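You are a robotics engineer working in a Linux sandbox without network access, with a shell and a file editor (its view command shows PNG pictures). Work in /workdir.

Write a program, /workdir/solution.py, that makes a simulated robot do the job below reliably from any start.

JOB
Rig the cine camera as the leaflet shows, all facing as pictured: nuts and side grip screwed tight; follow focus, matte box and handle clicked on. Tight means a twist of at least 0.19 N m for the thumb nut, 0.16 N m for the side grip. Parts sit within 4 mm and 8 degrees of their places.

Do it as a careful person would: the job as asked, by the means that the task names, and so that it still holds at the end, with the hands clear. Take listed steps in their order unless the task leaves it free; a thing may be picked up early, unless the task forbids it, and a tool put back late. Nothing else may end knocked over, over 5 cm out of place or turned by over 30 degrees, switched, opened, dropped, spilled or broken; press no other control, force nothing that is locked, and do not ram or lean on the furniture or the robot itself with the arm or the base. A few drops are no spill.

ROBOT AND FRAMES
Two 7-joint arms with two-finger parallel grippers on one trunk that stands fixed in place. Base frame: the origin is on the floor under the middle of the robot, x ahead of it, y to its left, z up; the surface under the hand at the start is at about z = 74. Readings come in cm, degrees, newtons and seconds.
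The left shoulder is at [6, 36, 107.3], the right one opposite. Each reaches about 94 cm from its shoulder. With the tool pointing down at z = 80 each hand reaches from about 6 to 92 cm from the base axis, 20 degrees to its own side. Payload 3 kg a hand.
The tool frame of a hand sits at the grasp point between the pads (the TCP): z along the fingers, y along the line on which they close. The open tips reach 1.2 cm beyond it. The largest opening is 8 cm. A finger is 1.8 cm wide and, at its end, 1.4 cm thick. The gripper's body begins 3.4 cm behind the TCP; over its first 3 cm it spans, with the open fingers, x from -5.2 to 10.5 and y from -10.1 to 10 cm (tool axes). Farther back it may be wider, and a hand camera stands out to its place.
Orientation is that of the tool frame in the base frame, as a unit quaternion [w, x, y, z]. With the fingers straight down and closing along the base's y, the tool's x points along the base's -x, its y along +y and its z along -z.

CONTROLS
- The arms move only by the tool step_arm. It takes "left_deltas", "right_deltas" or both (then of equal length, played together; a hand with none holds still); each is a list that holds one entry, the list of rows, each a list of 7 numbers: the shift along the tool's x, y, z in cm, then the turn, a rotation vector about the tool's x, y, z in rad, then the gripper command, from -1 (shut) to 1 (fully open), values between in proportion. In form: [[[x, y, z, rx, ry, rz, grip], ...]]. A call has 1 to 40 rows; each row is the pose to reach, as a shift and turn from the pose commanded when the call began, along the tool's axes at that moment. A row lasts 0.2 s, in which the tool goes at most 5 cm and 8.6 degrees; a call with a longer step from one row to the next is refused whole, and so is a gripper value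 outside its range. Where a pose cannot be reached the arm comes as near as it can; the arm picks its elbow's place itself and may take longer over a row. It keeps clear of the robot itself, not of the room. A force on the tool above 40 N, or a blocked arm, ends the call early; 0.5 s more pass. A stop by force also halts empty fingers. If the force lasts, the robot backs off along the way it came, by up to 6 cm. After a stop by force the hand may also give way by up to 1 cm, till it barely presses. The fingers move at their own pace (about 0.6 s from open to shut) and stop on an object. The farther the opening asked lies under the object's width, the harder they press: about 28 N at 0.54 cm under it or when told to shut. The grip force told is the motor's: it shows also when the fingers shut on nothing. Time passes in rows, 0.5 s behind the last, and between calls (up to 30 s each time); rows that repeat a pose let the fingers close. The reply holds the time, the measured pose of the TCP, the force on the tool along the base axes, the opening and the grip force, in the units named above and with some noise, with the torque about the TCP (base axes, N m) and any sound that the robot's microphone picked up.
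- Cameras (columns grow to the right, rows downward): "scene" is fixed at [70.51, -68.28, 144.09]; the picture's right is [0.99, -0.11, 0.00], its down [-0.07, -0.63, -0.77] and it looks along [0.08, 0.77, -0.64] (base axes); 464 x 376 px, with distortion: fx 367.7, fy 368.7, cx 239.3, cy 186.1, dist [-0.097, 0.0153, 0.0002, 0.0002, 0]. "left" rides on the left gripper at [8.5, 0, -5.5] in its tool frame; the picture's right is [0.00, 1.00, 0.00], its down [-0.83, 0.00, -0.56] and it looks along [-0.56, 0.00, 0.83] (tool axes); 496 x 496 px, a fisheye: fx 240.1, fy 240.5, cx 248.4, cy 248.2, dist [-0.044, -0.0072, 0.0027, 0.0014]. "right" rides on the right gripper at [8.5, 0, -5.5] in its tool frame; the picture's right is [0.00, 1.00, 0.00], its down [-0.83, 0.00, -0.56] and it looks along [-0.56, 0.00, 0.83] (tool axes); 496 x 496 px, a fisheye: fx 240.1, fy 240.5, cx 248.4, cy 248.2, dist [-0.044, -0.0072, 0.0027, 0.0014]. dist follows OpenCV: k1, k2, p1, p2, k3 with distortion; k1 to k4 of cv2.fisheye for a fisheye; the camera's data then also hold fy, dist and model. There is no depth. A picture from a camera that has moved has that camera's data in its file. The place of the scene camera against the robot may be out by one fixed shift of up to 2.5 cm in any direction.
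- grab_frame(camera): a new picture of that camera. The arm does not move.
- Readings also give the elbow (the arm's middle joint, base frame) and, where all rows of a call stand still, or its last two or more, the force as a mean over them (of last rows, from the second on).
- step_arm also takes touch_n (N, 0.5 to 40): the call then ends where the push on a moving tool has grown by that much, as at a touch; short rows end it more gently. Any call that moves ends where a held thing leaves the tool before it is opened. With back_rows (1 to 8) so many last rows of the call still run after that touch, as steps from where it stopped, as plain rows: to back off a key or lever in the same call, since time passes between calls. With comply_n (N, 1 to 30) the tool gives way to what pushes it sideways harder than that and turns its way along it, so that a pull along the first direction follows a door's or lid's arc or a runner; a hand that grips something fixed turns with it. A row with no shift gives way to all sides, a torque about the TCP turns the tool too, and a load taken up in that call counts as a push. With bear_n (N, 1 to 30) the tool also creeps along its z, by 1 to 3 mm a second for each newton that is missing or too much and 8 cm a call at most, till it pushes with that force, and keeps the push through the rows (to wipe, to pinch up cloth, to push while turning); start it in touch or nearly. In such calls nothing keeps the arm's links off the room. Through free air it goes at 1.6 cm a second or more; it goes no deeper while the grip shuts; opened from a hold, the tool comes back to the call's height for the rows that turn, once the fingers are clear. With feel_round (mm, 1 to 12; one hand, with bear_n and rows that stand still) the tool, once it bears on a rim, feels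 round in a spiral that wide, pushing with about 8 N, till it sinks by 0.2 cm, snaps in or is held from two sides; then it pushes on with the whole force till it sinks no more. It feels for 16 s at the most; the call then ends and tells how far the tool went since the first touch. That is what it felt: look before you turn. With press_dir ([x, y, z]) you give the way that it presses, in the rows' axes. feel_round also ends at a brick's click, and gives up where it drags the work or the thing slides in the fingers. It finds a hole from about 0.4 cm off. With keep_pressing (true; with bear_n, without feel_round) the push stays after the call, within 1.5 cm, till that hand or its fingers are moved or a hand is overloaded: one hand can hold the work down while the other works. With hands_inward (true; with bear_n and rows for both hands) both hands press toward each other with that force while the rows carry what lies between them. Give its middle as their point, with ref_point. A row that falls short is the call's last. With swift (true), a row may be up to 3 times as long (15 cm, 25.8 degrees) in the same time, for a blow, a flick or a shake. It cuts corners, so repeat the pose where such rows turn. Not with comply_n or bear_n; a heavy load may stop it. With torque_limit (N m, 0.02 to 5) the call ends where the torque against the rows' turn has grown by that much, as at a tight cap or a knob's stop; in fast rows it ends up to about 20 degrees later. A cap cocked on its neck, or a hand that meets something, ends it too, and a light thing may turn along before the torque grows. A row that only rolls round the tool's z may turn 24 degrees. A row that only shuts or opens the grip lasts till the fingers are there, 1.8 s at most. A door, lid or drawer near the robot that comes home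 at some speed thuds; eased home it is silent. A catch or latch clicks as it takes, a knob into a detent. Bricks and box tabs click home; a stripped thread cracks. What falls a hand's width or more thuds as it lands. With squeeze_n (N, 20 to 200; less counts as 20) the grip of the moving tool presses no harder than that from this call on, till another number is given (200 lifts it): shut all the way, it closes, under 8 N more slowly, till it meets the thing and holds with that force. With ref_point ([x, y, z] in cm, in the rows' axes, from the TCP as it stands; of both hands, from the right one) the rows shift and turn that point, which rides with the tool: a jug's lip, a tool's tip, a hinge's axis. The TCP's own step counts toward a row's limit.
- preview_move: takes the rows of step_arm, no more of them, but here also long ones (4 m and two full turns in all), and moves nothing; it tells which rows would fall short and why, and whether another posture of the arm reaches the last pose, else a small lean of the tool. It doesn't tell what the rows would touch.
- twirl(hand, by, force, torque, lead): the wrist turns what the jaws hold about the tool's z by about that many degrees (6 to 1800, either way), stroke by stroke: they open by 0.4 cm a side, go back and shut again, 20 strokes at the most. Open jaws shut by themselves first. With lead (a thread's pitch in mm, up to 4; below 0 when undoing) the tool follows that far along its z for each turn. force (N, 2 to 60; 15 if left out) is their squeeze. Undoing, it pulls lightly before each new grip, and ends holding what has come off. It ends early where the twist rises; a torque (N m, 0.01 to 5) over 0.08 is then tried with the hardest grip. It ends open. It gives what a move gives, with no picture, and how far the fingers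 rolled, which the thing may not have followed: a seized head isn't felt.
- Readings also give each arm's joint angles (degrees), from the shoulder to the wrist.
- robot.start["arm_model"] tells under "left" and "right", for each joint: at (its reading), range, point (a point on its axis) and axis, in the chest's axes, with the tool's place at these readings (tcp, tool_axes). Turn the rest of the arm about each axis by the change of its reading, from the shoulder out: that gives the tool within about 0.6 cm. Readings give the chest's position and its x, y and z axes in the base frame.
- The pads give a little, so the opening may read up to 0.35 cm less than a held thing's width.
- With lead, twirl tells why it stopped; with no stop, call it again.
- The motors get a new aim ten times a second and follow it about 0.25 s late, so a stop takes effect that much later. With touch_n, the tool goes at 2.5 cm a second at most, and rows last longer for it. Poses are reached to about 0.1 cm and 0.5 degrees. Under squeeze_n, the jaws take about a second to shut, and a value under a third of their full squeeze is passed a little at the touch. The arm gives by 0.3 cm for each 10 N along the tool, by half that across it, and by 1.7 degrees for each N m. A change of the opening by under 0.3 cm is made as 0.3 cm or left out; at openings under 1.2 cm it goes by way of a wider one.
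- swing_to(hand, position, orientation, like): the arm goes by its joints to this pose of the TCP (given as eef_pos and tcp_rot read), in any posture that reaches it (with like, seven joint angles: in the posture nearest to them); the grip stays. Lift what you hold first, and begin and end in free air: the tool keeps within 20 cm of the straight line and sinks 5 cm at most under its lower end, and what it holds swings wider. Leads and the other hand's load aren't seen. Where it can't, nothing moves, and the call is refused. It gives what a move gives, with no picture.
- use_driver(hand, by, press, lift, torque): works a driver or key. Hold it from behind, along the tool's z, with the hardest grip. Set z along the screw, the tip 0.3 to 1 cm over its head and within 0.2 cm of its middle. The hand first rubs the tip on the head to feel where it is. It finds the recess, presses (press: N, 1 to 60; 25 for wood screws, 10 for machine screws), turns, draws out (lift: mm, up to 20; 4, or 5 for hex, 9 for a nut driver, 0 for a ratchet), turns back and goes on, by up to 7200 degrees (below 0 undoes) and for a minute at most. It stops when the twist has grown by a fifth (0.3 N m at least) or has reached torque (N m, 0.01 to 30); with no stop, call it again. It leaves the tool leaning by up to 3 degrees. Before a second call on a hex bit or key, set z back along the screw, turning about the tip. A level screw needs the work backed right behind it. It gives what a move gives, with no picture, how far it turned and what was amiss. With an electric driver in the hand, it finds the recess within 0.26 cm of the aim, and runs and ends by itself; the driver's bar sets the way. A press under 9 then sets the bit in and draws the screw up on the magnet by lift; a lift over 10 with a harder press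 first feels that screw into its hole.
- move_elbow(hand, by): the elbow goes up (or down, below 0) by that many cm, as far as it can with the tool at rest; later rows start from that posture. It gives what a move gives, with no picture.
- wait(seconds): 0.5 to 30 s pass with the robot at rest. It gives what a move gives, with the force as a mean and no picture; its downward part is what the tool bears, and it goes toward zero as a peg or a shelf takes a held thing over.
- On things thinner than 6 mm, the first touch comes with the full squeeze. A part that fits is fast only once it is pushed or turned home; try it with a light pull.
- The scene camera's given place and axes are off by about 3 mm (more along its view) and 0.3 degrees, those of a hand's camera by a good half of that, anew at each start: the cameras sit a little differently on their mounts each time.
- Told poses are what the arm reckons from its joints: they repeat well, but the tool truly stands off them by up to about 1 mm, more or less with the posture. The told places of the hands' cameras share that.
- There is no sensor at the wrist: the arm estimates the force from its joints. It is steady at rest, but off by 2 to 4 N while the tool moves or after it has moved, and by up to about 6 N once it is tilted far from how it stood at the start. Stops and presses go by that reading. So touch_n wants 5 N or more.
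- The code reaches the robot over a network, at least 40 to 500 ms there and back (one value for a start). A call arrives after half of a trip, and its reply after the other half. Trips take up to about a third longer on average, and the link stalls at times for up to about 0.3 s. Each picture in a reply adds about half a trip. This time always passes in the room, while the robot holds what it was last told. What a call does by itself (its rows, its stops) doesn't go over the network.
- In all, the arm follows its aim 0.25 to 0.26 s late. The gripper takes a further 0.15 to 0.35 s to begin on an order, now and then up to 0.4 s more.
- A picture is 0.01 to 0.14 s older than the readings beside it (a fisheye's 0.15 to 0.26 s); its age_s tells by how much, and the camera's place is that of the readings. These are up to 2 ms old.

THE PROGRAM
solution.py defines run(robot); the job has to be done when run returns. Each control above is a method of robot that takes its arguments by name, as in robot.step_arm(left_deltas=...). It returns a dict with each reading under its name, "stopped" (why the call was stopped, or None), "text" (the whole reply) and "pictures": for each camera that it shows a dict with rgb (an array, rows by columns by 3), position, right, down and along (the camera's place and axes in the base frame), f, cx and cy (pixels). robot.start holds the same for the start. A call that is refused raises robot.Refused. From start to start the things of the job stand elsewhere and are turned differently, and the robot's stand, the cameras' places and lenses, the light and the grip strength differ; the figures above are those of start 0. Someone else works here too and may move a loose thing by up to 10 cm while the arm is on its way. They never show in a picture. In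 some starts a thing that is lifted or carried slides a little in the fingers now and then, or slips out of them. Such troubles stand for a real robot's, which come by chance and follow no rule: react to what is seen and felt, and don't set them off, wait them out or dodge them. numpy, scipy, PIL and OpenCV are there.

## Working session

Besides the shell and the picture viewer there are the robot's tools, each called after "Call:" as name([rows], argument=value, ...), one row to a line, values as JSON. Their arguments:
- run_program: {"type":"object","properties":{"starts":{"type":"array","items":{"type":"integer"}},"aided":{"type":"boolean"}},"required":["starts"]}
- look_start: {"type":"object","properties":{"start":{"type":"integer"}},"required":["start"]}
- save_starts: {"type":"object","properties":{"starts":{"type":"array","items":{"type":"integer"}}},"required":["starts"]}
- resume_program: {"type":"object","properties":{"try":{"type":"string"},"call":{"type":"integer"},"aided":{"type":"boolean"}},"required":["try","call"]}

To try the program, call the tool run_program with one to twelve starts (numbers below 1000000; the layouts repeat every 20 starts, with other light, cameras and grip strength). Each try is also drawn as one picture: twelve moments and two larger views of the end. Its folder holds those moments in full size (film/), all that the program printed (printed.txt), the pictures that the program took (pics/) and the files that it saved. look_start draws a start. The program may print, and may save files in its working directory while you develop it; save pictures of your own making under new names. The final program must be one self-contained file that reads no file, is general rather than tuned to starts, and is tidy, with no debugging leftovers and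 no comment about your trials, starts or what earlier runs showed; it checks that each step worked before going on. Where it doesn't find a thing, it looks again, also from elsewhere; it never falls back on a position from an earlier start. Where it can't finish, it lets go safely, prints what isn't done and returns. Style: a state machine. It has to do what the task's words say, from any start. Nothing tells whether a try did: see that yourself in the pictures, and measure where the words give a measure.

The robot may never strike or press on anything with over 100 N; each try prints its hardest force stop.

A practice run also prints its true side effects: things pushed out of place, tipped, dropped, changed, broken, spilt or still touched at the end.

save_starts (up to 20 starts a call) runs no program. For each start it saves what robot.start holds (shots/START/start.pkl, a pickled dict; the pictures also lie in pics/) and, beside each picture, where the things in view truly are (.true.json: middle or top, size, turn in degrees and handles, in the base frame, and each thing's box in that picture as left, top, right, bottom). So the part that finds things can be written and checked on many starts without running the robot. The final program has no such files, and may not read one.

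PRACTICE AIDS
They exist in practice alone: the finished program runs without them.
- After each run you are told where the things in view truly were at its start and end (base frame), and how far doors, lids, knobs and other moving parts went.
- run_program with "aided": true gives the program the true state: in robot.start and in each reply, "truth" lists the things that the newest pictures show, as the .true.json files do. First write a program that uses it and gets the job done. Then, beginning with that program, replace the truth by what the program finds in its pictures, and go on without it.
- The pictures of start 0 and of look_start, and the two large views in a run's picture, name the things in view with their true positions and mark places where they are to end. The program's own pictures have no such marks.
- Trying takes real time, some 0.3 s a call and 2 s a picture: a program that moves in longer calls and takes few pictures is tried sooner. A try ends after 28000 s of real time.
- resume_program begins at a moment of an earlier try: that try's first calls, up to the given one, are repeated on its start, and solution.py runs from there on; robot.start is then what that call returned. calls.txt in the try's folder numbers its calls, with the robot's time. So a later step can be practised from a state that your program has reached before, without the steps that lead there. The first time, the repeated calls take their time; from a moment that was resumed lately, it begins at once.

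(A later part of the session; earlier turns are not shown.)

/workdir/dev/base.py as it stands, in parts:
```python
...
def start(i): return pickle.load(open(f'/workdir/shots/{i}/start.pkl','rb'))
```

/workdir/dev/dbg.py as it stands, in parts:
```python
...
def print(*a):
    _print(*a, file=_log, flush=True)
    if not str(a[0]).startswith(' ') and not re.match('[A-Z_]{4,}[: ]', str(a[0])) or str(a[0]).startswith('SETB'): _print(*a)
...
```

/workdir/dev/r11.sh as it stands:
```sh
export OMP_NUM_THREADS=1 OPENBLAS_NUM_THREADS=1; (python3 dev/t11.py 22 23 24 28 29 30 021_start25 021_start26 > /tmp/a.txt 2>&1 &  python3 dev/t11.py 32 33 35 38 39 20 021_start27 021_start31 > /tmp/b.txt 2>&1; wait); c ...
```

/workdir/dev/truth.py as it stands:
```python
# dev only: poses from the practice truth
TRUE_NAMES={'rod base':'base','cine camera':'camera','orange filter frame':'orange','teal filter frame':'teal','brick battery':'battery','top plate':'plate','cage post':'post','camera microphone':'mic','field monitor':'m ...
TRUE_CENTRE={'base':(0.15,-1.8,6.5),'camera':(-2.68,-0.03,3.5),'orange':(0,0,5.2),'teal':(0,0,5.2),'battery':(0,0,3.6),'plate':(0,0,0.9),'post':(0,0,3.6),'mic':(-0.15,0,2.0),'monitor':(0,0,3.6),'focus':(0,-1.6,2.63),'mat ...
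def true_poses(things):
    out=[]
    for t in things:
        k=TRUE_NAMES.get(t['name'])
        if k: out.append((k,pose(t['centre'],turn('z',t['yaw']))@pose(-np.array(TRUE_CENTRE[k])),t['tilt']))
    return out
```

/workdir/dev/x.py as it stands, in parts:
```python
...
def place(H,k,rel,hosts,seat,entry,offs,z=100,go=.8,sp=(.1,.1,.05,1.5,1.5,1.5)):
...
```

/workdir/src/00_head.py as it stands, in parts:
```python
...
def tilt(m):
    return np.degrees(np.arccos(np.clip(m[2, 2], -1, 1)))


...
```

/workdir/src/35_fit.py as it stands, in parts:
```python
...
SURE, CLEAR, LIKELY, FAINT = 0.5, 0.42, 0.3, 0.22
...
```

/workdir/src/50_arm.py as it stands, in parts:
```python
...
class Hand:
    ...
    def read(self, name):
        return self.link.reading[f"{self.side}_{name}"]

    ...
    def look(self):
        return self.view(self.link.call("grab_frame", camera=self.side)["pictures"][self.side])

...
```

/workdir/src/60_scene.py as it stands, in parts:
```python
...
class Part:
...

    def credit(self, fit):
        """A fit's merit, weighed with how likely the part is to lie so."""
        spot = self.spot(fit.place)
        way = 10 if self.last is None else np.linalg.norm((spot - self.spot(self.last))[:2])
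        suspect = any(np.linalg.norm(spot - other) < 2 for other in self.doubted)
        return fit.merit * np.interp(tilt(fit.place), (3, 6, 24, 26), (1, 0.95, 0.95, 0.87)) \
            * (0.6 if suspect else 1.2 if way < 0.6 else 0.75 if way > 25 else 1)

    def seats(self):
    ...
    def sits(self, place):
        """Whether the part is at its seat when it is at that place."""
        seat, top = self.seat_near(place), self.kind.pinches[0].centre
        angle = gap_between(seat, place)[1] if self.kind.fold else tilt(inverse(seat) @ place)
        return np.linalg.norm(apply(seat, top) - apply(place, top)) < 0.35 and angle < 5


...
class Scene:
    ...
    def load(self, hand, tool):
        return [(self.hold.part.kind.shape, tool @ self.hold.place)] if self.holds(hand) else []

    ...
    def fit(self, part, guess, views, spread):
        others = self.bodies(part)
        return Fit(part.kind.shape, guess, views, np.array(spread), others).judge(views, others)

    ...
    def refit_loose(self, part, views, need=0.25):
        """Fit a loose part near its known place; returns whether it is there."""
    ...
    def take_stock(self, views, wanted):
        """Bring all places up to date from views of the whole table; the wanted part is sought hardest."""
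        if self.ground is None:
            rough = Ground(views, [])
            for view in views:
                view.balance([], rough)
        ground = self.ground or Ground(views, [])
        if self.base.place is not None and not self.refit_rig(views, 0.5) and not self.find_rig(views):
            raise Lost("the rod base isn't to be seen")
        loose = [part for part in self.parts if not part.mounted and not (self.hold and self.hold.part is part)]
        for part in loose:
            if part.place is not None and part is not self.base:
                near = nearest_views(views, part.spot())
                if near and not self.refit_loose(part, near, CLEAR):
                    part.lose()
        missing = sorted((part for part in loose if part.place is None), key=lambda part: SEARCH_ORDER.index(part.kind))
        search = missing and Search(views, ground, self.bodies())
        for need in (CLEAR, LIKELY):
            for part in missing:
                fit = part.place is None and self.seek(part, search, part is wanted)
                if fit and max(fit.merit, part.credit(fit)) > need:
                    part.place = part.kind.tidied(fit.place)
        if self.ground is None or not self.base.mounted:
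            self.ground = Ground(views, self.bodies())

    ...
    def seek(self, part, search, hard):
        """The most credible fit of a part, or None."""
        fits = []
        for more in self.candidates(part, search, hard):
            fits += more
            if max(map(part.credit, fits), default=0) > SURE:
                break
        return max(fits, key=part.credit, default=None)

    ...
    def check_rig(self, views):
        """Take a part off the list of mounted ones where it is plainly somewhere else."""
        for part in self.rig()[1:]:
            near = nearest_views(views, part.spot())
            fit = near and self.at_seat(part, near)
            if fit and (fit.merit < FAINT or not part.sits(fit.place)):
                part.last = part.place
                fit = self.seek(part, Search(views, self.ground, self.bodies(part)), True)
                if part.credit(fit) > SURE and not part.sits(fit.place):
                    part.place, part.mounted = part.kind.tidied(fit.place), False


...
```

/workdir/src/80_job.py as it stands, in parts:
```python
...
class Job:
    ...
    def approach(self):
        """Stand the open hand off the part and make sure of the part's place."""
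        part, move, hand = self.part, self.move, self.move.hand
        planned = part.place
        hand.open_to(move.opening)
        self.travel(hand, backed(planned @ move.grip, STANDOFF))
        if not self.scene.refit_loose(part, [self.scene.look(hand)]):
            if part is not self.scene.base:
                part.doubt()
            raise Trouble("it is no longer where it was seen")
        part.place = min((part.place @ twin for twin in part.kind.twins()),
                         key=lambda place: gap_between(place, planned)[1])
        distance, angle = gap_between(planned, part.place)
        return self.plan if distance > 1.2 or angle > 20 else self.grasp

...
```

```bash
cd /workdir; export OMP_NUM_THREADS=1 OPENBLAS_NUM_THREADS=1; ls shots; cat > dev/light.py <<'EOF'
import pickle,glob,sys,numpy as np,cv2
rows=[]
for n in sorted(int(p.split('/')[-1]) for p in glob.glob('/workdir/shots/*')):
    if len(sys.argv)>1 and n<int(sys.argv[1]): continue
    S=pickle.load(open(f'/workdir/shots/{n}/start.pkl','rb')); line=[]
    for c in('left','right'):
        im=S['pictures'][c]['rgb'].astype(np.float32); r=im[110:300,100:400].reshape(-1,3)
        top=r[r.mean(1)>=np.percentile(r.mean(1),65)]; un=r[r.max(1)<249]; un=un[un.mean(1)>=np.percentile(un.mean(1),65)]
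        g=im[...,1]; body=g[430:470,180:320]; grain=np.std(body-cv2.GaussianBlur(body,(0,0),1.5)); dark=np.std(g[:30,:30])
        a=g[110:300,100:400]; g1=np.hypot(*np.gradient(a)); g2=np.hypot(*np.gradient(cv2.GaussianBlur(a,(0,0),1.5))); sharp=np.percentile(g1,99)/np.percentile(g2,99)
        h=np.median(np.log(un/un[:,1:2]),0)
        line.append('%s lvl %3d clip %2d hue %+.2f %+.2f grain %.1f/%.1f sharp %.2f'%(c[0],np.median(top[:,1]),100*(r.max(1)>249).mean(),h[0],h[2],grain,dark,sharp))
    print('%4d'%n,' | '.join(line))
EOF
python3 dev/light.py
```

```text
0
1
10
100
101
102
103
104
105
106
107
108
109
11
110
111
112
113
114
115
116
117
118
12
13
14
15
16
17
18
19
2
3
4
41
5
6
7
8
9
   0 l lvl 182 clip  0 hue +0.04 -0.09 grain 0.9/0.5 sharp 2.02 | r lvl 164 clip  0 hue +0.05 -0.08 grain 1.3/0.8 sharp 1.93
   1 l lvl 158 clip  0 hue +0.07 -0.13 grain 2.1/1.4 sharp 1.92 | r lvl 190 clip  0 hue +0.07 -0.11 grain 2.1/1.3 sharp 1.52
   2 l lvl 179 clip  0 hue +0.06 -0.13 grain 1.9/1.2 sharp 1.77 | r lvl 185 clip  0 hue +0.02 -0.10 grain 1.9/1.3 sharp 2.12
   3 l lvl 148 clip  0 hue +0.05 -0.09 grain 1.1/0.7 sharp 1.85 | r lvl 166 clip  0 hue +0.07 -0.08 grain 1.3/0.7 sharp 1.85
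   4 l lvl 186 clip  0 hue +0.03 -0.03 grain 2.0/1.4 sharp 1.77 | r lvl 223 clip  0 hue +0.00 -0.03 grain 1.5/1.5 sharp 1.57
   5 l lvl 162 clip  0 hue +0.07 -0.09 grain 1.4/1.0 sharp 1.61 | r lvl 173 clip  0 hue +0.10 -0.13 grain 2.1/1.5 sharp 1.62
   6 l lvl 177 clip  0 hue +0.06 -0.11 grain 1.2/0.7 sharp 2.02 | r lvl 205 clip  0 hue +0.06 -0.12 grain 1.4/0.4 sharp 2.07
   7 l lvl 175 clip  0 hue +0.06 -0.11 grain 2.4/1.5 sharp 2.18 | r lvl 157 clip  0 hue +0.01 -0.06 grain 1.2/0.5 sharp 1.89
   8 l lvl 216 clip  0 hue +0.02 -0.06 grain 1.1/0.6 sharp 1.66 | r lvl 188 clip  0 hue +0.07 -0.09 grain 1.9/1.2 sharp 1.49
   9 l lvl 163 clip  0 hue +0.06 -0.07 grain 1.5/1.0 sharp 2.06 | r lvl 174 clip  0 hue +0.01 -0.07 grain 1.0/0.5 sharp 1.60
  10 l lvl 150 clip  0 hue +0.07 -0.08 grain 1.0/0.6 sharp 1.76 | r lvl 170 clip  0 hue +0.05 -0.09 grain 2.2/1.4 sharp 1.74
  11 l lvl 169 clip  0 hue +0.03 -0.07 grain 2.0/1.3 sharp 2.39 | r lvl 200 clip  0 hue +0.09 -0.11 grain 1.1/0.6 sharp 1.81
  12 l lvl 148 clip  0 hue -0.03 -0.03 grain 1.2/0.7 sharp 2.10 | r lvl 154 clip  0 hue -0.01 -0.06 grain 1.9/1.1 sharp 1.85
  13 l lvl 189 clip  0 hue +0.05 -0.06 grain 1.2/0.6 sharp 1.78 | r lvl 149 clip  0 hue +0.00 -0.02 grain 0.8/0.4 sharp 1.74
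  14 l lvl 173 clip  0 hue +0.08 -0.09 grain 1.1/0.7 sharp 1.68 | r lvl 176 clip  0 hue +0.09 -0.11 grain 1.2/0.5 sharp 2.26
  15 l lvl 198 clip  0 hue +0.06 -0.15 grain 2.0/1.3 sharp 1.83 | r lvl 154 clip  0 hue +0.05 -0.15 grain 0.9/0.5 sharp 1.61
  16 l lvl 179 clip  0 hue +0.07 -0.14 grain 1.5/1.0 sharp 1.77 | r lvl 162 clip  0 hue +0.04 -0.11 grain 1.1/0.6 sharp 1.88
  17 l lvl 175 clip  0 hue +0.04 -0.10 grain 1.8/1.1 sharp 1.80 | r lvl 171 clip  0 hue +0.09 -0.14 grain 1.6/0.9 sharp 2.03
  18 l lvl 179 clip  0 hue +0.02 -0.07 grain 1.0/0.5 sharp 1.68 | r lvl 192 clip  0 hue +0.03 -0.10 grain 2.0/1.3 sharp 1.54
  19 l lvl 206 clip  0 hue +0.09 -0.08 grain 1.1/0.7 sharp 1.87 | r lvl 208 clip  2 hue +0.08 -0.08 grain 1.6/1.0 sharp 1.89
  41 l lvl 194 clip  0 hue +0.07 -0.10 grain 1.4/0.9 sharp 1.89 | r lvl 253 clip 38 hue +0.08 -0.08 grain 1.3/0.8 sharp 2.12
 100 l lvl 204 clip  0 hue +0.01 -0.09 grain 1.5/0.8 sharp 1.85 | r lvl 201 clip  0 hue -0.01 -0.06 grain 1.7/1.0 sharp 1.83
 101 l lvl 159 clip  0 hue +0.09 -0.11 grain 1.3/0.8 sharp 1.95 | r lvl 154 clip  0 hue +0.06 -0.11 grain 1.9/1.2 sharp 1.72
 102 l lvl 160 clip  0 hue +0.11 -0.11 grain 1.0/0.6 sharp 2.02 | r lvl 163 clip  0 hue +0.12 -0.11 grain 1.3/0.5 sharp 1.81
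 103 l lvl 175 clip  0 hue +0.07 -0.08 grain 1.0/0.5 sharp 2.08 | r lvl 163 clip  0 hue -0.08 +0.01 grain 2.4/1.6 sharp 1.72
 104 l lvl 190 clip  0 hue +0.05 -0.06 grain 2.2/1.5 sharp 1.86 | r lvl 156 clip  0 hue +0.03 -0.03 grain 1.2/0.8 sharp 1.77
 105 l lvl 172 clip  0 hue +0.08 -0.12 grain 1.8/1.3 sharp 2.25 | r lvl 202 clip  0 hue +0.06 -0.12 grain 1.6/0.5 sharp 1.96
 106 l lvl 185 clip  0 hue +0.02 -0.09 grain 0.8/0.4 sharp 1.60 | r lvl 175 clip  0 hue +0.05 -0.12 grain 1.7/0.8 sharp 1.81
 107 l lvl 176 clip  0 hue +0.06 -0.07 grain 2.1/1.4 sharp 1.84 | r lvl 190 clip  0 hue +0.05 -0.09 grain 1.4/0.6 sharp 1.48
 108 l lvl 187 clip  0 hue +0.09 -0.14 grain 0.9/0.6 sharp 1.75 | r lvl 141 clip  0 hue +0.08 -0.14 grain 1.2/0.7 sharp 2.01
 109 l lvl 170 clip  0 hue +0.04 -0.11 grain 1.2/0.8 sharp 2.33 | r lvl 186 clip  0 hue +0.04 -0.10 grain 0.9/0.5 sharp 2.08
 110 l lvl 166 clip  0 hue +0.00 -0.09 grain 2.1/1.4 sharp 1.99 | r lvl 182 clip  0 hue +0.02 -0.08 grain 1.6/0.8 sharp 2.00
 111 l lvl 211 clip  0 hue +0.08 -0.11 grain 1.1/0.6 sharp 2.17 | r lvl 170 clip  0 hue +0.10 -0.13 grain 1.8/0.9 sharp 2.28
 112 l lvl 178 clip  0 hue +0.03 -0.06 grain 1.3/0.8 sharp 1.91 | r lvl 168 clip  0 hue +0.06 -0.06 grain 1.7/1.0 sharp 1.66
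 113 l lvl 172 clip  0 hue +0.04 -0.11 grain 1.5/0.8 sharp 2.24 | r lvl 208 clip  0 hue +0.05 -0.11 grain 1.2/0.8 sharp 1.61
 114 l lvl 171 clip  0 hue +0.09 -0.12 grain 1.0/0.4 sharp 2.04 | r lvl 156 clip  0 hue +0.03 -0.09 grain 2.1/1.4 sharp 1.67
 115 l lvl 209 clip  0 hue +0.06 -0.09 grain 1.0/0.5 sharp 1.70 | r lvl 207 clip  0 hue +0.05 -0.09 grain 1.7/0.9 sharp 2.10
 116 l lvl 167 clip  0 hue +0.06 -0.09 grain 2.0/1.3 sharp 1.96 | r lvl 154 clip  0 hue +0.09 -0.13 grain 1.7/0.4 sharp 1.72
 117 l lvl 148 clip  0 hue +0.03 -0.07 grain 1.2/0.7 sharp 2.36 | r lvl 150 clip  0 hue +0.06 -0.10 grain 2.0/1.4 sharp 1.69
 118 l lvl 180 clip  0 hue +0.03 -0.06 grain 1.2/0.8 sharp 1.93 | r lvl 166 clip  0 hue +0.05 -0.07 grain 1.2/0.6 sharp 1.88
```

Call:
save_starts(starts=[200,201,202,203,204,205,206,207,208,209,210,211,212,213,214,215,216,217,218,219])

```text
shots/200: start.pkl, pics/000_scene.true.json, pics/000_right.true.json, pics/000_left.true.json
shots/201: start.pkl, pics/000_scene.true.json, pics/000_right.true.json, pics/000_left.true.json
shots/202: start.pkl, pics/000_scene.true.json, pics/000_right.true.json, pics/000_left.true.json
shots/203: start.pkl, pics/000_scene.true.json, pics/000_right.true.json, pics/000_left.true.json
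shots/204: start.pkl, pics/000_scene.true.json, pics/000_right.true.json, pics/000_left.true.json
shots/205: start.pkl, pics/000_scene.true.json, pics/000_right.true.json, pics/000_left.true.json
shots/206: start.pkl, pics/000_scene.true.json, pics/000_right.true.json, pics/000_left.true.json
shots/207: start.pkl, pics/000_scene.true.json, pics/000_right.true.json, pics/000_left.true.json
shots/208: start.pkl, pics/000_scene.true.json, pics/000_right.true.json, pics/000_left.true.json
shots/209: start.pkl, pics/000_scene.true.json, pics/000_right.true.json, pics/000_left.true.json
shots/210: start.pkl, pics/000_scene.true.json, pics/000_right.true.json, pics/000_left.true.json
shots/211: start.pkl, pics/000_scene.true.json, pics/000_right.true.json, pics/000_left.true.json
shots/212: start.pkl, pics/000_scene.true.json, pics/000_right.true.json, pics/000_left.true.json
shots/213: start.pkl, pics/000_scene.true.json, pics/000_right.true.json, pics/000_left.true.json
shots/214: start.pkl, pics/000_scene.true.json, pics/000_right.true.json, pics/000_left.true.json
shots/215: start.pkl, pics/000_scene.true.json, pics/000_right.true.json, pics/000_left.true.json
shots/216: start.pkl, pics/000_scene.true.json, pics/000_right.true.json, pics/000_left.true.json
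shots/217: start.pkl, pics/000_scene.true.json, pics/000_right.true.json, pics/000_left.true.json
shots/218: start.pkl, pics/000_scene.true.json, pics/000_right.true.json, pics/000_left.true.json
shots/219: start.pkl, pics/000_scene.true.json, pics/000_right.true.json, pics/000_left.true.json
```

Call:
save_starts(starts=[220,221,222,223,224,225,226,227,228,229,230,231,232,233,234,235,236,237,238,239])

```text
shots/220: start.pkl, pics/000_scene.true.json, pics/000_right.true.json, pics/000_left.true.json
shots/221: start.pkl, pics/000_scene.true.json, pics/000_right.true.json, pics/000_left.true.json
shots/222: start.pkl, pics/000_scene.true.json, pics/000_right.true.json, pics/000_left.true.json
shots/223: start.pkl, pics/000_scene.true.json, pics/000_right.true.json, pics/000_left.true.json
shots/224: start.pkl, pics/000_scene.true.json, pics/000_right.true.json, pics/000_left.true.json
shots/225: start.pkl, pics/000_scene.true.json, pics/000_right.true.json, pics/000_left.true.json
shots/226: start.pkl, pics/000_scene.true.json, pics/000_right.true.json, pics/000_left.true.json
shots/227: start.pkl, pics/000_scene.true.json, pics/000_right.true.json, pics/000_left.true.json
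shots/228: start.pkl, pics/000_scene.true.json, pics/000_right.true.json, pics/000_left.true.json
shots/229: start.pkl, pics/000_scene.true.json, pics/000_right.true.json, pics/000_left.true.json
shots/230: start.pkl, pics/000_scene.true.json, pics/000_right.true.json, pics/000_left.true.json
shots/231: start.pkl, pics/000_scene.true.json, pics/000_right.true.json, pics/000_left.true.json
shots/232: start.pkl, pics/000_scene.true.json, pics/000_right.true.json, pics/000_left.true.json
shots/233: start.pkl, pics/000_scene.true.json, pics/000_right.true.json, pics/000_left.true.json
shots/234: start.pkl, pics/000_scene.true.json, pics/000_right.true.json, pics/000_left.true.json
shots/235: start.pkl, pics/000_scene.true.json, pics/000_right.true.json, pics/000_left.true.json
shots/236: start.pkl, pics/000_scene.true.json, pics/000_right.true.json, pics/000_left.true.json
shots/237: start.pkl, pics/000_scene.true.json, pics/000_right.true.json, pics/000_left.true.json
shots/238: start.pkl, pics/000_scene.true.json, pics/000_right.true.json, pics/000_left.true.json
shots/239: start.pkl, pics/000_scene.true.json, pics/000_right.true.json, pics/000_left.true.json
```

Call:
save_starts(starts=[240,241,242,243,244,245,246,247,248,249,250,251,252,253,254,255,256,257,258,259])

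```text
shots/240: start.pkl, pics/000_scene.true.json, pics/000_right.true.json, pics/000_left.true.json
shots/241: start.pkl, pics/000_scene.true.json, pics/000_right.true.json, pics/000_left.true.json
shots/242: start.pkl, pics/000_scene.true.json, pics/000_right.true.json, pics/000_left.true.json
shots/243: start.pkl, pics/000_scene.true.json, pics/000_right.true.json, pics/000_left.true.json
shots/244: start.pkl, pics/000_scene.true.json, pics/000_right.true.json, pics/000_left.true.json
shots/245: start.pkl, pics/000_scene.true.json, pics/000_right.true.json, pics/000_left.true.json
shots/246: start.pkl, pics/000_scene.true.json, pics/000_right.true.json, pics/000_left.true.json
shots/247: start.pkl, pics/000_scene.true.json, pics/000_right.true.json, pics/000_left.true.json
shots/248: start.pkl, pics/000_scene.true.json, pics/000_right.true.json, pics/000_left.true.json
shots/249: start.pkl, pics/000_scene.true.json, pics/000_right.true.json, pics/000_left.true.json
shots/250: start.pkl, pics/000_scene.true.json, pics/000_right.true.json, pics/000_left.true.json
shots/251: start.pkl, pics/000_scene.true.json, pics/000_right.true.json, pics/000_left.true.json
shots/252: start.pkl, pics/000_scene.true.json, pics/000_right.true.json, pics/000_left.true.json
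shots/253: start.pkl, pics/000_scene.true.json, pics/000_right.true.json, pics/000_left.true.json
shots/254: start.pkl, pics/000_scene.true.json, pics/000_right.true.json, pics/000_left.true.json
shots/255: start.pkl, pics/000_scene.true.json, pics/000_right.true.json, pics/000_left.true.json
shots/256: start.pkl, pics/000_scene.true.json, pics/000_right.true.json, pics/000_left.true.json
shots/257: start.pkl, pics/000_scene.true.json, pics/000_right.true.json, pics/000_left.true.json
shots/258: start.pkl, pics/000_scene.true.json, pics/000_right.true.json, pics/000_left.true.json
shots/259: start.pkl, pics/000_scene.true.json, pics/000_right.true.json, pics/000_left.true.json
```

Call:
save_starts(starts=[260,261,262,263,264,265,266,267,268,269,270,271,272,273,274,275,276,277,278,279])

```text
shots/260: start.pkl, pics/000_scene.true.json, pics/000_right.true.json, pics/000_left.true.json
shots/261: start.pkl, pics/000_scene.true.json, pics/000_right.true.json, pics/000_left.true.json
shots/262: start.pkl, pics/000_scene.true.json, pics/000_right.true.json, pics/000_left.true.json
shots/263: start.pkl, pics/000_scene.true.json, pics/000_right.true.json, pics/000_left.true.json
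shots/264: start.pkl, pics/000_scene.true.json, pics/000_right.true.json, pics/000_left.true.json
shots/265: start.pkl, pics/000_scene.true.json, pics/000_right.true.json, pics/000_left.true.json
shots/266: start.pkl, pics/000_scene.true.json, pics/000_right.true.json, pics/000_left.true.json
shots/267: start.pkl, pics/000_scene.true.json, pics/000_right.true.json, pics/000_left.true.json
shots/268: start.pkl, pics/000_scene.true.json, pics/000_right.true.json, pics/000_left.true.json
shots/269: start.pkl, pics/000_scene.true.json, pics/000_right.true.json, pics/000_left.true.json
shots/270: start.pkl, pics/000_scene.true.json, pics/000_right.true.json, pics/000_left.true.json
shots/271: start.pkl, pics/000_scene.true.json, pics/000_right.true.json, pics/000_left.true.json
shots/272: start.pkl, pics/000_scene.true.json, pics/000_right.true.json, pics/000_left.true.json
shots/273: start.pkl, pics/000_scene.true.json, pics/000_right.true.json, pics/000_left.true.json
shots/274: start.pkl, pics/000_scene.true.json, pics/000_right.true.json, pics/000_left.true.json
shots/275: start.pkl, pics/000_scene.true.json, pics/000_right.true.json, pics/000_left.true.json
shots/276: start.pkl, pics/000_scene.true.json, pics/000_right.true.json, pics/000_left.true.json
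shots/277: start.pkl, pics/000_scene.true.json, pics/000_right.true.json, pics/000_left.true.json
shots/278: start.pkl, pics/000_scene.true.json, pics/000_right.true.json, pics/000_left.true.json
shots/279: start.pkl, pics/000_scene.true.json, pics/000_right.true.json, pics/000_left.true.json
```

```bash
cd /workdir; export OMP_NUM_THREADS=1 OPENBLAS_NUM_THREADS=1; python3 dev/light.py 200 > /tmp/l.txt; awk '{ if ($4>212 || $4<142 || $17>212 || $17<142 || $8<-0.01 || $21<-0.01|| $13<1.5 || $26<1.5 || $8>0.115 || $21>0.115) print }' /tmp/l.txt
```

```text
 202 l lvl 203 clip  1 hue +0.12 -0.20 grain 1.8/1.1 sharp 1.93 | r lvl 232 clip 15 hue +0.03 -0.17 grain 1.6/0.9 sharp 2.21
 204 l lvl 177 clip  0 hue +0.08 -0.08 grain 2.2/1.6 sharp 1.59 | r lvl 232 clip  6 hue +0.00 -0.04 grain 0.8/0.5 sharp 2.06
 207 l lvl 178 clip  0 hue +0.03 -0.05 grain 1.6/0.8 sharp 2.41 | r lvl 162 clip  0 hue -0.03 -0.05 grain 1.4/0.7 sharp 2.26
 209 l lvl 229 clip  5 hue +0.06 -0.08 grain 1.2/0.5 sharp 2.18 | r lvl 197 clip  0 hue +0.08 -0.10 grain 1.5/0.4 sharp 1.85
 218 l lvl 255 clip 40 hue -0.01 -0.09 grain 1.1/1.4 sharp 1.58 | r lvl 163 clip  0 hue +0.03 -0.09 grain 1.3/0.7 sharp 2.03
 222 l lvl 173 clip  0 hue +0.16 -0.15 grain 1.5/1.0 sharp 2.13 | r lvl 177 clip  0 hue +0.08 -0.10 grain 1.3/0.8 sharp 1.96
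 226 l lvl 224 clip 10 hue +0.10 -0.17 grain 1.3/0.9 sharp 1.50 | r lvl 182 clip  0 hue +0.09 -0.14 grain 1.5/0.9 sharp 1.91
 228 l lvl 166 clip  0 hue +0.10 -0.18 grain 1.2/0.8 sharp 1.47 | r lvl 154 clip  0 hue +0.03 -0.12 grain 2.1/1.4 sharp 2.16
 229 l lvl 136 clip  0 hue +0.03 -0.09 grain 1.6/1.1 sharp 1.96 | r lvl 179 clip  0 hue +0.00 -0.06 grain 1.7/1.1 sharp 1.93
 230 l lvl 161 clip  0 hue +0.08 -0.09 grain 0.9/0.5 sharp 1.77 | r lvl 141 clip  0 hue +0.06 -0.07 grain 1.0/0.6 sharp 1.69
 238 l lvl 212 clip  0 hue -0.00 -0.06 grain 1.4/0.9 sharp 1.78 | r lvl 230 clip  0 hue +0.01 -0.07 grain 1.0/0.6 sharp 1.98
 241 l lvl 207 clip  0 hue -0.02 -0.07 grain 0.8/0.4 sharp 1.92 | r lvl 163 clip  0 hue -0.01 -0.07 grain 1.9/1.1 sharp 1.88
 246 l lvl 186 clip  0 hue +0.14 -0.14 grain 1.2/0.7 sharp 1.72 | r lvl 179 clip  0 hue +0.06 -0.11 grain 1.3/0.6 sharp 2.19
 252 l lvl 170 clip  0 hue +0.12 -0.14 grain 1.0/0.5 sharp 2.15 | r lvl 143 clip  0 hue +0.11 -0.15 grain 2.1/1.3 sharp 1.58
 255 l lvl 199 clip  0 hue +0.06 -0.11 grain 1.1/0.6 sharp 1.71 | r lvl 182 clip  0 hue -0.03 -0.05 grain 1.8/0.9 sharp 1.65
 256 l lvl 157 clip  0 hue +0.06 -0.06 grain 2.0/1.3 sharp 2.21 | r lvl 138 clip  0 hue +0.07 -0.08 grain 1.4/1.0 sharp 1.80
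 257 l lvl 187 clip  0 hue +0.07 -0.08 grain 2.0/0.8 sharp 2.23 | r lvl 118 clip  0 hue +0.08 -0.10 grain 1.5/0.7 sharp 2.18
 261 l lvl 194 clip  0 hue +0.06 -0.13 grain 1.5/1.0 sharp 1.56 | r lvl 135 clip  0 hue +0.08 -0.15 grain 1.0/0.5 sharp 1.62
 263 l lvl 191 clip  0 hue +0.05 -0.08 grain 1.3/0.7 sharp 1.88 | r lvl 175 clip  0 hue +0.05 -0.09 grain 1.5/1.1 sharp 1.48
 271 l lvl 193 clip  0 hue +0.02 -0.08 grain 1.9/1.2 sharp 2.17 | r lvl 135 clip  0 hue +0.02 -0.07 grain 1.7/0.7 sharp 2.03
 277 l lvl 219 clip  9 hue +0.11 -0.16 grain 2.2/1.7 sharp 1.97 | r lvl 154 clip  0 hue +0.06 -0.12 grain 2.3/1.6 sharp 1.46
```

```bash
cd /workdir; export OMP_NUM_THREADS=1 OPENBLAS_NUM_THREADS=1; python3 - <<'EOF'
p='src/60_scene.py'; s=open(p).read()
s=s.replace('''    def credit(self, fit):
        """A fit's merit, weighed with how likely the part is to lie so."""
        spot = self.spot(fit.place)
        way = 10 if self.last is None else np.linalg.norm((spot - self.spot(self.last))[:2])
        suspect = any(np.linalg.norm(spot - other) < 2 for other in self.doubted)
        return fit.merit * np.interp(tilt(fit.place), (3, 6, 24, 26), (1, 0.95, 0.95, 0.87)) \\
            * (0.6 if suspect else 1.2 if way < 0.6 else 0.75 if way > 25 else 1)
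''','''    def suspect(self, place):
        return any(np.linalg.norm(self.spot(place) - other) < 2 for other in self.doubted)

    def credit(self, fit):
        """A fit's merit, weighed with how likely the part is to lie so."""
        way = 10 if self.last is None else np.linalg.norm((self.spot(fit.place) - self.spot(self.last))[:2])
        return fit.merit * np.interp(tilt(fit.place), (3, 6, 24, 26), (1, 0.95, 0.95, 0.87)) \\
            * (0.6 if self.suspect(fit.place) else 1.2 if way < 0.6 else 0.75 if way > 25 else 1)

    def passes(self, fit, need):
        return max(fit.merit, self.credit(fit)) > need
''')
s=s.replace("if fit and max(fit.merit, part.credit(fit)) > need:","if fit and part.passes(fit, need):")
s=s.replace("            fits += more\n","            fits += [fit for fit in more if part.passes(fit, LIKELY)]\n")
s=s.replace("                if part.credit(fit) > SURE and not part.sits(fit.place):","                if fit and part.credit(fit) > SURE and not part.sits(fit.place):")
open(p,'w').write(s)
p='src/80_job.py'; s=open(p).read()
s=s.replace('''        """Stand the open hand off the part and make sure of the part's place."""
''','''        """Stand the open hand off the part and make sure of its place; less will do where it was found twice."""
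''')
s=s.replace("        if not self.scene.refit_loose(part, [self.scene.look(hand)]):\n            if part is not self.scene.base:","        if not self.scene.refit_loose(part, [self.scene.look(hand)], 0.16 if part.suspect(planned) else 0.25):\n            if part is not self.scene.base:")
open(p,'w').write(s)
EOF
bash dev/r11.sh; cat dev/mkdev.sh; cat dev/dbg.py; cat src/50_arm.py
```

```text
22 28s bas 57*76, ora 59*84, !!mic 64*90 (0.4 1 0)
23 26s bas 55*74
24 28s bas 56*80, cam 54*90, ora 55*79
28 26s bas 57*79, cam 54*84, tea 57*86, ora 57*78
29 21s bas 58*79, foc 66*75
30 33s bas 55*74, cam 53*82, tea 57*86, ora 57*81
021_start25 20s bas 59*80
021_start26 32s bas 57*80, foc 60*82, !!ora 55*84 (0.4 0 0)
[0.68111678 0.89056015]
32 36s bas 54*78, cam 53*87, tea 55*87, ora 54*82, !!mic 73*98 (0.5 1 0)
33 29s bas 51*77, pos 59*83, cam 50*81, tea 58*85, ora 55*85, !!mic 57*89 (0.4 0 0)
35 27s bas 56*75, cam 54*80, ora 61*78
38 30s bas 59*76, cam 52*79, ora 59*83
39 32s bas 54*74, foc 61*79, ora 53*79
20 24s bas 55*75, cam 58*86, ora 56*83
021_start27 26s 
021_start31 24s bas 54*79, ora 57*82
[0.67268641 0.88480928]
cd /workdir; ./mk.sh src/*.py dev/truth.py dev/dbg.py "$@"; sed -i "s/self.part.setbacks <= 8/self.part.setbacks <= ${LIMIT:-3}/" solution.py


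# ---- development wrapper
import pickle, time, traceback
DBG = dict(views=[], truth=[], t0=time.process_time())
_log = open('log.txt', 'w')
_print = print
def print(*a):
    _print(*a, file=_log, flush=True)
    if not str(a[0]).startswith(' ') and not re.match('[A-Z_]{4,}[: ]', str(a[0])) or str(a[0]).startswith('SETB'): _print(*a)
def _now(job): return job.link.reading['t']
_call = Link.call
def call(self, control, **a):
    r = _call(self, control, **a); DBG['n'] = DBG.get('n', 0) + 1
    for t in r.get('truth') or []:
        DBG['truth'] = [u for u in DBG['truth'] if not (u['name'] == t['name'] and (t['name'] not in ('thumb nut', 'cage post') or u.get('_n') != DBG['n'])) ] + [dict(t, _n=DBG['n'])]
    if control != 'grab_frame':
        h = a.get('hand') or ('left' if 'left_deltas' in a else 'right')
        rows = a.get(h + '_deltas', [[]])[0]; o = {k: (np.round(v, 2).tolist() if k == 'press_dir' else v) for k, v in a.items() if 'deltas' not in k}
        extra = ' | '.join(l for l in r['text'].split('\n') if l and not re.match(r'(t|left_[\w ]+|right_[\w ]+|chest \w+):|\w+ joints allow', l))
        print('   #%d t%.0f %s n%d %s -> %s w%.2f F%s %s' % (DBG['n'], r['t'], h[0], len(rows), o or '', np.round(r[h + '_eef_pos'], 2).tolist(), r[h + '_grip_width'], np.round(r[h + '_wrist_force']).astype(int).tolist(), 'G%.0f Tz%.2f yaw%.0f J%s ' % (r[h + '_gripper_force'], r[h + '_ft_torque'][2], heading(pose(rot=Rotation.from_quat(np.roll(r[h + '_tcp_rot'], -1)).as_matrix())), ','.join('%.0f' % q for q in r[h + '_joint angles'])) + extra[:400]))
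    return r
Link.call = call
def _err(part, place):
    if place is None or not DBG['truth']: return ''
    key = TRUE_NAMES[{'teal filter': 'teal filter frame', 'orange filter': 'orange filter frame', 'battery': 'brick battery', 'microphone': 'camera microphone'}.get(part.name, part.name)]
    c = apply(place, TRUE_CENTRE[key]); best = None
    for t in DBG['truth']:
        if TRUE_NAMES.get(t['name']) == key and t['_n'] >= DBG['n'] - 1:
            d = c - t['centre']
            if best is None or np.linalg.norm(d) < np.linalg.norm(best[0]): best = d, t
    if best is None: return ''
    return 'ERR %s yaw %.1f tilt %.1f/%.1f' % (np.round(best[0], 2).tolist(), wrap(heading(place) - best[1]['yaw']) if part.kind.fold == 1 else 0, tilt(place), best[1]['tilt'])
_init = Fit.__init__
def init(self, *a):
    _init(self, *a); DBG.setdefault('fits', []).append(self); DBG['fits'] = DBG['fits'][-4:]
Fit.__init__ = init
_look = Scene.look
def look(self, hand):
    v = _look(self, hand); k = len(DBG['views']); DBG['views'].append(k)
    pickle.dump(dict(rgb=v.rgb.astype(np.uint8), place=v.place, tool=v.tool, focal=v.focal, middle=v.middle, dist=v.dist, white=v.white, hands=[(h.tool, h.opening) for h in self.hands], side=hand.side,
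                     parts=[p.place for p in self.parts], mounted=[p.mounted for p in self.parts], hold=self.hold and (self.parts.index(self.hold.part), self.hold.place, self.hold.hand.side),
                     truth=[t for t in DBG['truth'] if t['_n'] == DBG['n']]), open('view%03d.pkl' % k, 'wb'))
    print('   #%d view %d %s' % (DBG['n'], k, hand.side)); return v
Scene.look = look
def _wrap(name, what):
    f = getattr(Scene, name)
    def g(self, *a):
        DBG['fits'] = []; part, before = what(self, a); r = f(self, *a)
        after = r.place if name == 'fit' else self.hold.where() if name == 'refit_held' else part.place
        if not DBG.get('quiet'):
            tw = twist_between(before, after)
            print('     %s %s %s moved %s %s %s' % (name, part.name, ' '.join('%.2f' % f.score + ('*%.2f' % f.agreement if hasattr(f, 'agreement') else '') for f in DBG['fits']), np.round(tw[:3], 2).tolist(), np.round(np.degrees(tw[3:]), 1).tolist(), _err(part, after)))
        return r
    setattr(Scene, name, g)
_wrap('refit_rig', lambda s, a: (s.base, s.base.place)); _wrap('fit', lambda s, a: (a[0], a[1])); _wrap('refit_held', lambda s, a: (s.hold.part, s.hold.where()))
_stock = Scene.take_stock
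def stock(self, views, wanted):
    DBG['quiet'] = True
    try: _stock(self, views, wanted)
    finally: DBG['quiet'] = False
    print('     stock', ', '.join('%s %s' % (p.name, None if p.place is None else '%s/%.0f/%.0f' % (np.round(p.place[:3, 3], 1).tolist(), heading(p.place), tilt(p.place))) for p in self.parts if not p.mounted))
Scene.take_stock = stock
def _state(name):
    f = getattr(Job, name)
    def g(self):
        if name not in ('choose', 'bring', 'plan'): print('%s: %s t%.0f cpu%.0f' % (name.upper(), self.part.name, _now(self), time.process_time() - DBG['t0']))
        if name == 'choose' and 'STOP' in globals() and STOP(self): return None
        r = f(self); m = self.move
        if name == 'plan' and m:
            p = self.part; print('PLAN %s %s p%d %s lean %.0f/%.0f op %.1f/%.1f goal %s %.0f' % (p.name, m.hand.side, (p.kind.pinches + [m.pinch]).index(m.pinch), 'mount' if m.mounts else 'MOVE', lean(p.place @ m.grip), lean(m.goal @ m.grip), m.opening, m.parting, np.round(m.goal[:3, 3], 1), heading(m.goal)), 'xyz'[m.pinch.axis.argmax()], np.round(m.pinch.centre, 1), 'w%.1f' % m.pinch.width)
        if name in ('insert', 'click', 'screw') and self.scene.hold: print('     height %.2f' % (inverse(self.move.goal) @ self.scene.hold.where())[2, 3])
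        return r
    setattr(Job, name, g)
for _n in [n for n, f in vars(Job).items() if callable(f) and f.__code__.co_argcount == 1 and n not in ('run', 'check_hold', 'offset', 'sprung', 'sink', 'seated', 'close_hand', 'fasten')]: _state(_n)
def run(robot):
    job = Job(robot)
    try: job.run()
    except Exception: print(traceback.format_exc())
    print('SETBACKS', {p.name: p.setbacks for p in job.scene.parts if p.setbacks}, 't %.0f cpu %.0f views %d' % (_now(job), time.process_time() - DBG['t0'], len(DBG['views'])))


# ---------------------------------------------------------------- the arms

class Kinematics:
    """One arm's joints, from the model that the robot gives at the start."""

    def __init__(self, model, chest):
        self.zero = np.radians(model["at"])
        self.limits = np.radians(model["range"])
        self.points = np.array(model["point"], float) + chest
        self.axes = unit(model["axis"])
        self.tool = pose(np.array(model["tcp"]) + chest,
                         Rotation.from_matrix(np.array(model["tool_axes"], float).T).as_matrix())

    def forward(self, joints):
        """The tool's pose, and each joint's point and axis."""
        turns = Rotation.from_rotvec(self.axes * (joints - self.zero)[:, None]).as_matrix()
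        rot, at, points, axes = np.eye(3), np.zeros(3), [], []
        for step, point, axis in zip(turns, self.points, self.axes):
            points.append(rot @ point + at)
            axes.append(rot @ axis)
            rot = rot @ step
            at = points[-1] - rot @ point
        return pose(at, rot) @ self.tool, np.array(points), np.array(axes)

    def solve(self, target, joints, rounds=12):
        """Joint angles for the target by small steps from `joints`, with the elbow kept up, or None."""
        for round_ in range(rounds):
            tool, points, axes = self.forward(joints)
            error = twist_between(tool, target) * [1, 1, 1, 30, 30, 30]
            if np.abs(error).max() < 0.1:
                return joints
            jacobian = np.vstack([np.cross(axes, tool[:3, 3] - points).T, 30 * axes.T])
            ease = -0.5 * joints * [0, 0, 1, 0, 1, 0, 0] * (round_ < 2)
            step = ease + jacobian.T @ np.linalg.solve(jacobian @ jacobian.T + np.eye(6), error - jacobian @ ease)
            joints = joints + step * min(1, 0.4 / np.abs(step).max())
        return None

    def slack(self, joints):
        """Degrees left to the nearest joint limit; a stretched elbow counts as one."""
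        room = np.minimum(joints - self.limits[:, 0], self.limits[:, 1] - joints)
        return min(np.degrees(room.min()), np.degrees(joints[3]) - 38)

    def follow(self, poses, joints, margin=11):
        """The joint angles along a path, or None where it can't be followed."""
        margin = min(margin, self.slack(joints) - 1)
        track = []
        for target in poses:
            joints = self.solve(target, joints)
            if joints is None or self.slack(joints) < margin:
                return None
            track.append(joints)
        return track

    def spins(self, start, end, joints):
        """The joint angles in which the arm comes from start to end, turning either way round."""
        tracks = (self.follow(between(start, end, spin, 8, 25), joints) for spin in both_ways(spin_between(start, end)))
        return (track[-1] for track in tracks if track)


def between(start, end, spin=None, step=3.0, degrees=7.0, bow=0.0):
    """Evenly spaced poses up to `end`.  `spin` is the turn about the vertical, `bow` a swerve on the way."""
    spin = spin_between(start, end) if spin is None else spin
    rock = Rotation.from_matrix(turn("z", -spin) @ end[:3, :3] @ start[:3, :3].T).as_rotvec()
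    way = end[:3, 3] - start[:3, 3]
    count = int(max(1, np.ceil((np.linalg.norm(way) + 4 * np.linalg.norm(bow)) / step),
                    np.ceil((abs(spin) + np.degrees(np.linalg.norm(rock))) / degrees)))
    return [pose(start[:3, 3] + share * way + 4 * share * (1 - share) * bow,
                 turn("z", share * spin) @ Rotation.from_rotvec(share * rock).as_matrix() @ start[:3, :3])
            for share in np.arange(1, count + 1) / count]


def both_ways(spin):
    return spin, spin - np.copysign(360, spin)


def spin_between(start, end):
    _, _, z, w = Rotation.from_matrix(end[:3, :3] @ start[:3, :3].T).as_quat()
    return wrap(2 * np.degrees(np.arctan2(z, w)))


class Trouble(Exception):
    """A step didn't go as it should."""


class Lost(Trouble):
    """The rig isn't where it was last seen."""


class Link:
    """The robot, with its newest readings and the last sound of a catch: a snap as it takes, a pop as it lets go."""

    def __init__(self, robot):
        self.robot, self.reading, self.catch = robot, robot.start, None

    def call(self, control, **arguments):
        try:
            reply = getattr(self.robot, control)(**arguments)
        except self.robot.Refused as refusal:
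            raise Trouble(f"{control} was refused: {refusal}") from None
        if "left_eef_pos" in reply:
            self.reading = reply
        for sound in re.findall("snap|click|pop", " ".join(re.findall("heard: (.*)", reply["text"]))):
            self.catch = "pop" if sound == "pop" else "snap"
        return reply


class Hand:
    LENS = np.radians(34.2)
    MOUNT = pose((8.5, 0, -5.5), np.array([[0, -np.cos(LENS), -np.sin(LENS)], [1, 0, 0],
                                           [0, -np.sin(LENS), np.cos(LENS)]]))

    def __init__(self, link, side):
        self.link, self.side = link, side
        self.arm = Kinematics(link.reading["arm_model"][side], link.reading["chest position"])
        self.aim = self.tool
        self.asked = 8.0
        self.mount = self.MOUNT
        self.sign = 1 if side == "left" else -1
        self.shoulder = self.arm.points[0, :2]
        self.home = pose((46, 47 * self.sign, 106), DOWN)
        self.home_joints = next(self.arm.spins(self.tool, self.home, self.joints), self.joints)

    def read(self, name):
        return self.link.reading[f"{self.side}_{name}"]

    @property
    def tool(self):
        w, x, y, z = self.read("tcp_rot")
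        return pose(self.read("eef_pos"), Rotation.from_quat([x, y, z, w]).as_matrix())

    @property
    def joints(self):
        return np.radians(self.read("joint angles"))

    @property
    def opening(self):
        return self.read("grip_width")

    def reaches(self, tool):
        """The joint angles at that pose, in a list that is empty where the arm can't get there from above."""
        off = backed(tool, STANDOFF)
        above = shifted(off, max(0, 98 - off[2, 3]) * UP)
        tracks = (self.arm.follow(between(above, off, 0, 8) + [tool], joints)
                  for joints in self.arm.spins(self.home, above, self.home_joints))
        return [track[-1] for track in itertools.islice(filter(None, tracks), 1)]

    def strain(self, tool):
        """A price for reaching far, for a cramped elbow, and for turning the wrist near its stops."""
        out = tool[:2, 3] - self.shoulder
        reach, elbow = np.linalg.norm(out), np.linalg.norm(backed(tool, 25)[:2, 3] - self.shoulder)
        wrist = wrap(heading(tool) + 180 - np.degrees(np.arctan2(out[1], out[0])) + 45 * self.sign)
        return 0.05 * reach + 0.4 * max(0, reach - 68) + 0.3 * max(0, 34 - elbow) + 0.04 * max(0, abs(wrist) - 100)

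    def play(self, poses, **options):
        """Send the poses as rows, and keep track of the pose that the arm aims at."""
        for first in range(0, len(poses), 40):
            chunk = poses[first:first + 40]
            steps = [inverse(self.aim) @ p for p in chunk]
            rows = [[*map(float, s[:3, 3]), *map(float, Rotation.from_matrix(s[:3, :3]).as_rotvec()),
                     self.asked / 4 - 1] for s in steps]
            reply = self.link.call("step_arm", **{f"{self.side}_deltas": [rows]}, **options)
            if "on the row's line" in reply["text"]:
                way = unit((chunk[-1] - self.aim)[:3, 3])
                row = min(chunk, key=lambda p: gap_between(p, self.tool)[0])
                self.aim = shifted(row, way * (way @ (self.tool - row)[:3, 3]))
            elif reply["stopped"] or "commanded pose" in reply["text"] or "bear_n" in options:
                self.aim = self.tool
            else:
                self.aim = chunk[-1]
            if reply["stopped"] or gap_between(self.tool, chunk[-1])[0] > 1.5:
                break
        return reply

    def trim(self):
        """At rest in free air: where the tool stands off its aim, reckon further moves from the tool."""
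        distance, angle = gap_between(self.aim, self.tool)
        self.aim = pose((self.tool if distance > 0.12 else self.aim)[:3, 3],
                        (self.tool if angle > 0.7 else self.aim)[:3, :3])

    def settle(self, target):
        """Go to a pose nearby and come to rest there."""
        for _ in range(3):
            self.play(between(self.aim, target, None, 1.5) + [target])
            if self.aim is target:
                break

    def wound_up(self):
        """Whether the arm has twisted its shoulder round to spare the wrist."""
        return abs(np.degrees(self.joints[2])) > 45

    def swing_home(self):
        """Rise, and swing by the joints into the usual posture high over the home pose."""
        self.play(between(self.aim, shifted(self.aim, max(0, 112 - self.aim[2, 3]) * UP)))
        if self.tool[2, 3] > 104:
            with contextlib.suppress(Trouble):
                self.link.call("swing_to", hand=self.side, position=[*self.home[:2, 3].tolist(), 112],
                               orientation=[0, 0, 1, 0], like=np.degrees(self.home_joints).tolist())
        self.aim = self.tool

    def roll(self, axis, angle, step, **options):
        """Roll about the z of the pose `axis`, to that many degrees from it."""
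        now = heading(inverse(axis) @ self.aim)
        angles = np.linspace(now, angle, int(abs(angle - now) / step) + 2)
        return self.play([axis @ pose(rot=turn("z", each)) for each in angles], **options)

    def open_to(self, width):
        self.asked = float(np.clip(width, 0, 8))
        self.play([self.aim])

    def look(self):
        return self.view(self.link.call("grab_frame", camera=self.side)["pictures"][self.side])

    def view(self, picture):
        view = View(picture)
        view.tool = pose(self.tool[:3, 3], view.place[:3, :3] @ self.MOUNT[:3, :3].T)
        view.place = view.tool @ self.mount
        view.hand, view.opening = self, self.opening
        return view

    def calibrate(self, views):
        """Find how the camera truly sits on the hand, from the fingers' edges in its pictures."""
        own = [view for view in views if view.hand is self]
        jaws = Shape([solid.moved(pose((0, side * own[0].opening / 2, 0)))
                      for side in BOTH for solid in finger(side)[:3]], 0.1)
        seen = [view.moved(inverse(view.tool)) for view in own]
        for view in seen:
            view.bodies = []
        fit = Fit(jaws, np.eye(4), seen, np.array([0.2, 0.2, 0.2, 0.17, 0.17, 0.17]))
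        if fit.score > LIKELY:
            self.mount = inverse(fit.place) @ self.mount
        for view in own:
            view.place = view.tool @ self.mount
```

```bash
cd /workdir; LIMIT=8 bash dev/mkdev.sh; cat mk.sh; cat dev/lg.sh dev/sb.sh
```

```text
#!/bin/bash
cd /workdir; cat "$@" > solution.py; python3 -m py_compile solution.py
#!/bin/bash
# lg.sh START [from-regex] [lines]
d=$(ls -d /workdir/runs/*_start$1 | tail -1); [[ $1 == *_* ]] && d=/workdir/runs/$1; f=$d/log.txt; [ -f $f ] || f=$d/printed.txt
sed -E 's/(left|right) joints allow a turn[^|]*\|? ?//; s/the force on the tool changed by as much[^|]*/TOUCH/' $f | awk -v p="${2:-.}" -v n="${3:-100000}" '!s&&$0~p{s=1} s&&c++<n' | cut -c1-${W:-260}
#!/bin/bash
# sb.sh START [before] [after] : context of each setback, surveys folded
W=${W:-210} bash /workdir/dev/lg.sh $1 | awk '/^SURVEY/{print; s=1; next} /stock|^[a-zA-Z]/{s=0} /stock/{print; s=1; next} !s' | grep -v " view " | sed -E 's/ G[0-9]+ Tz[-0-9.]+//' | grep -B${2:-6} -A${3:-4} -E "^[a-z][a-z ]*: "
```

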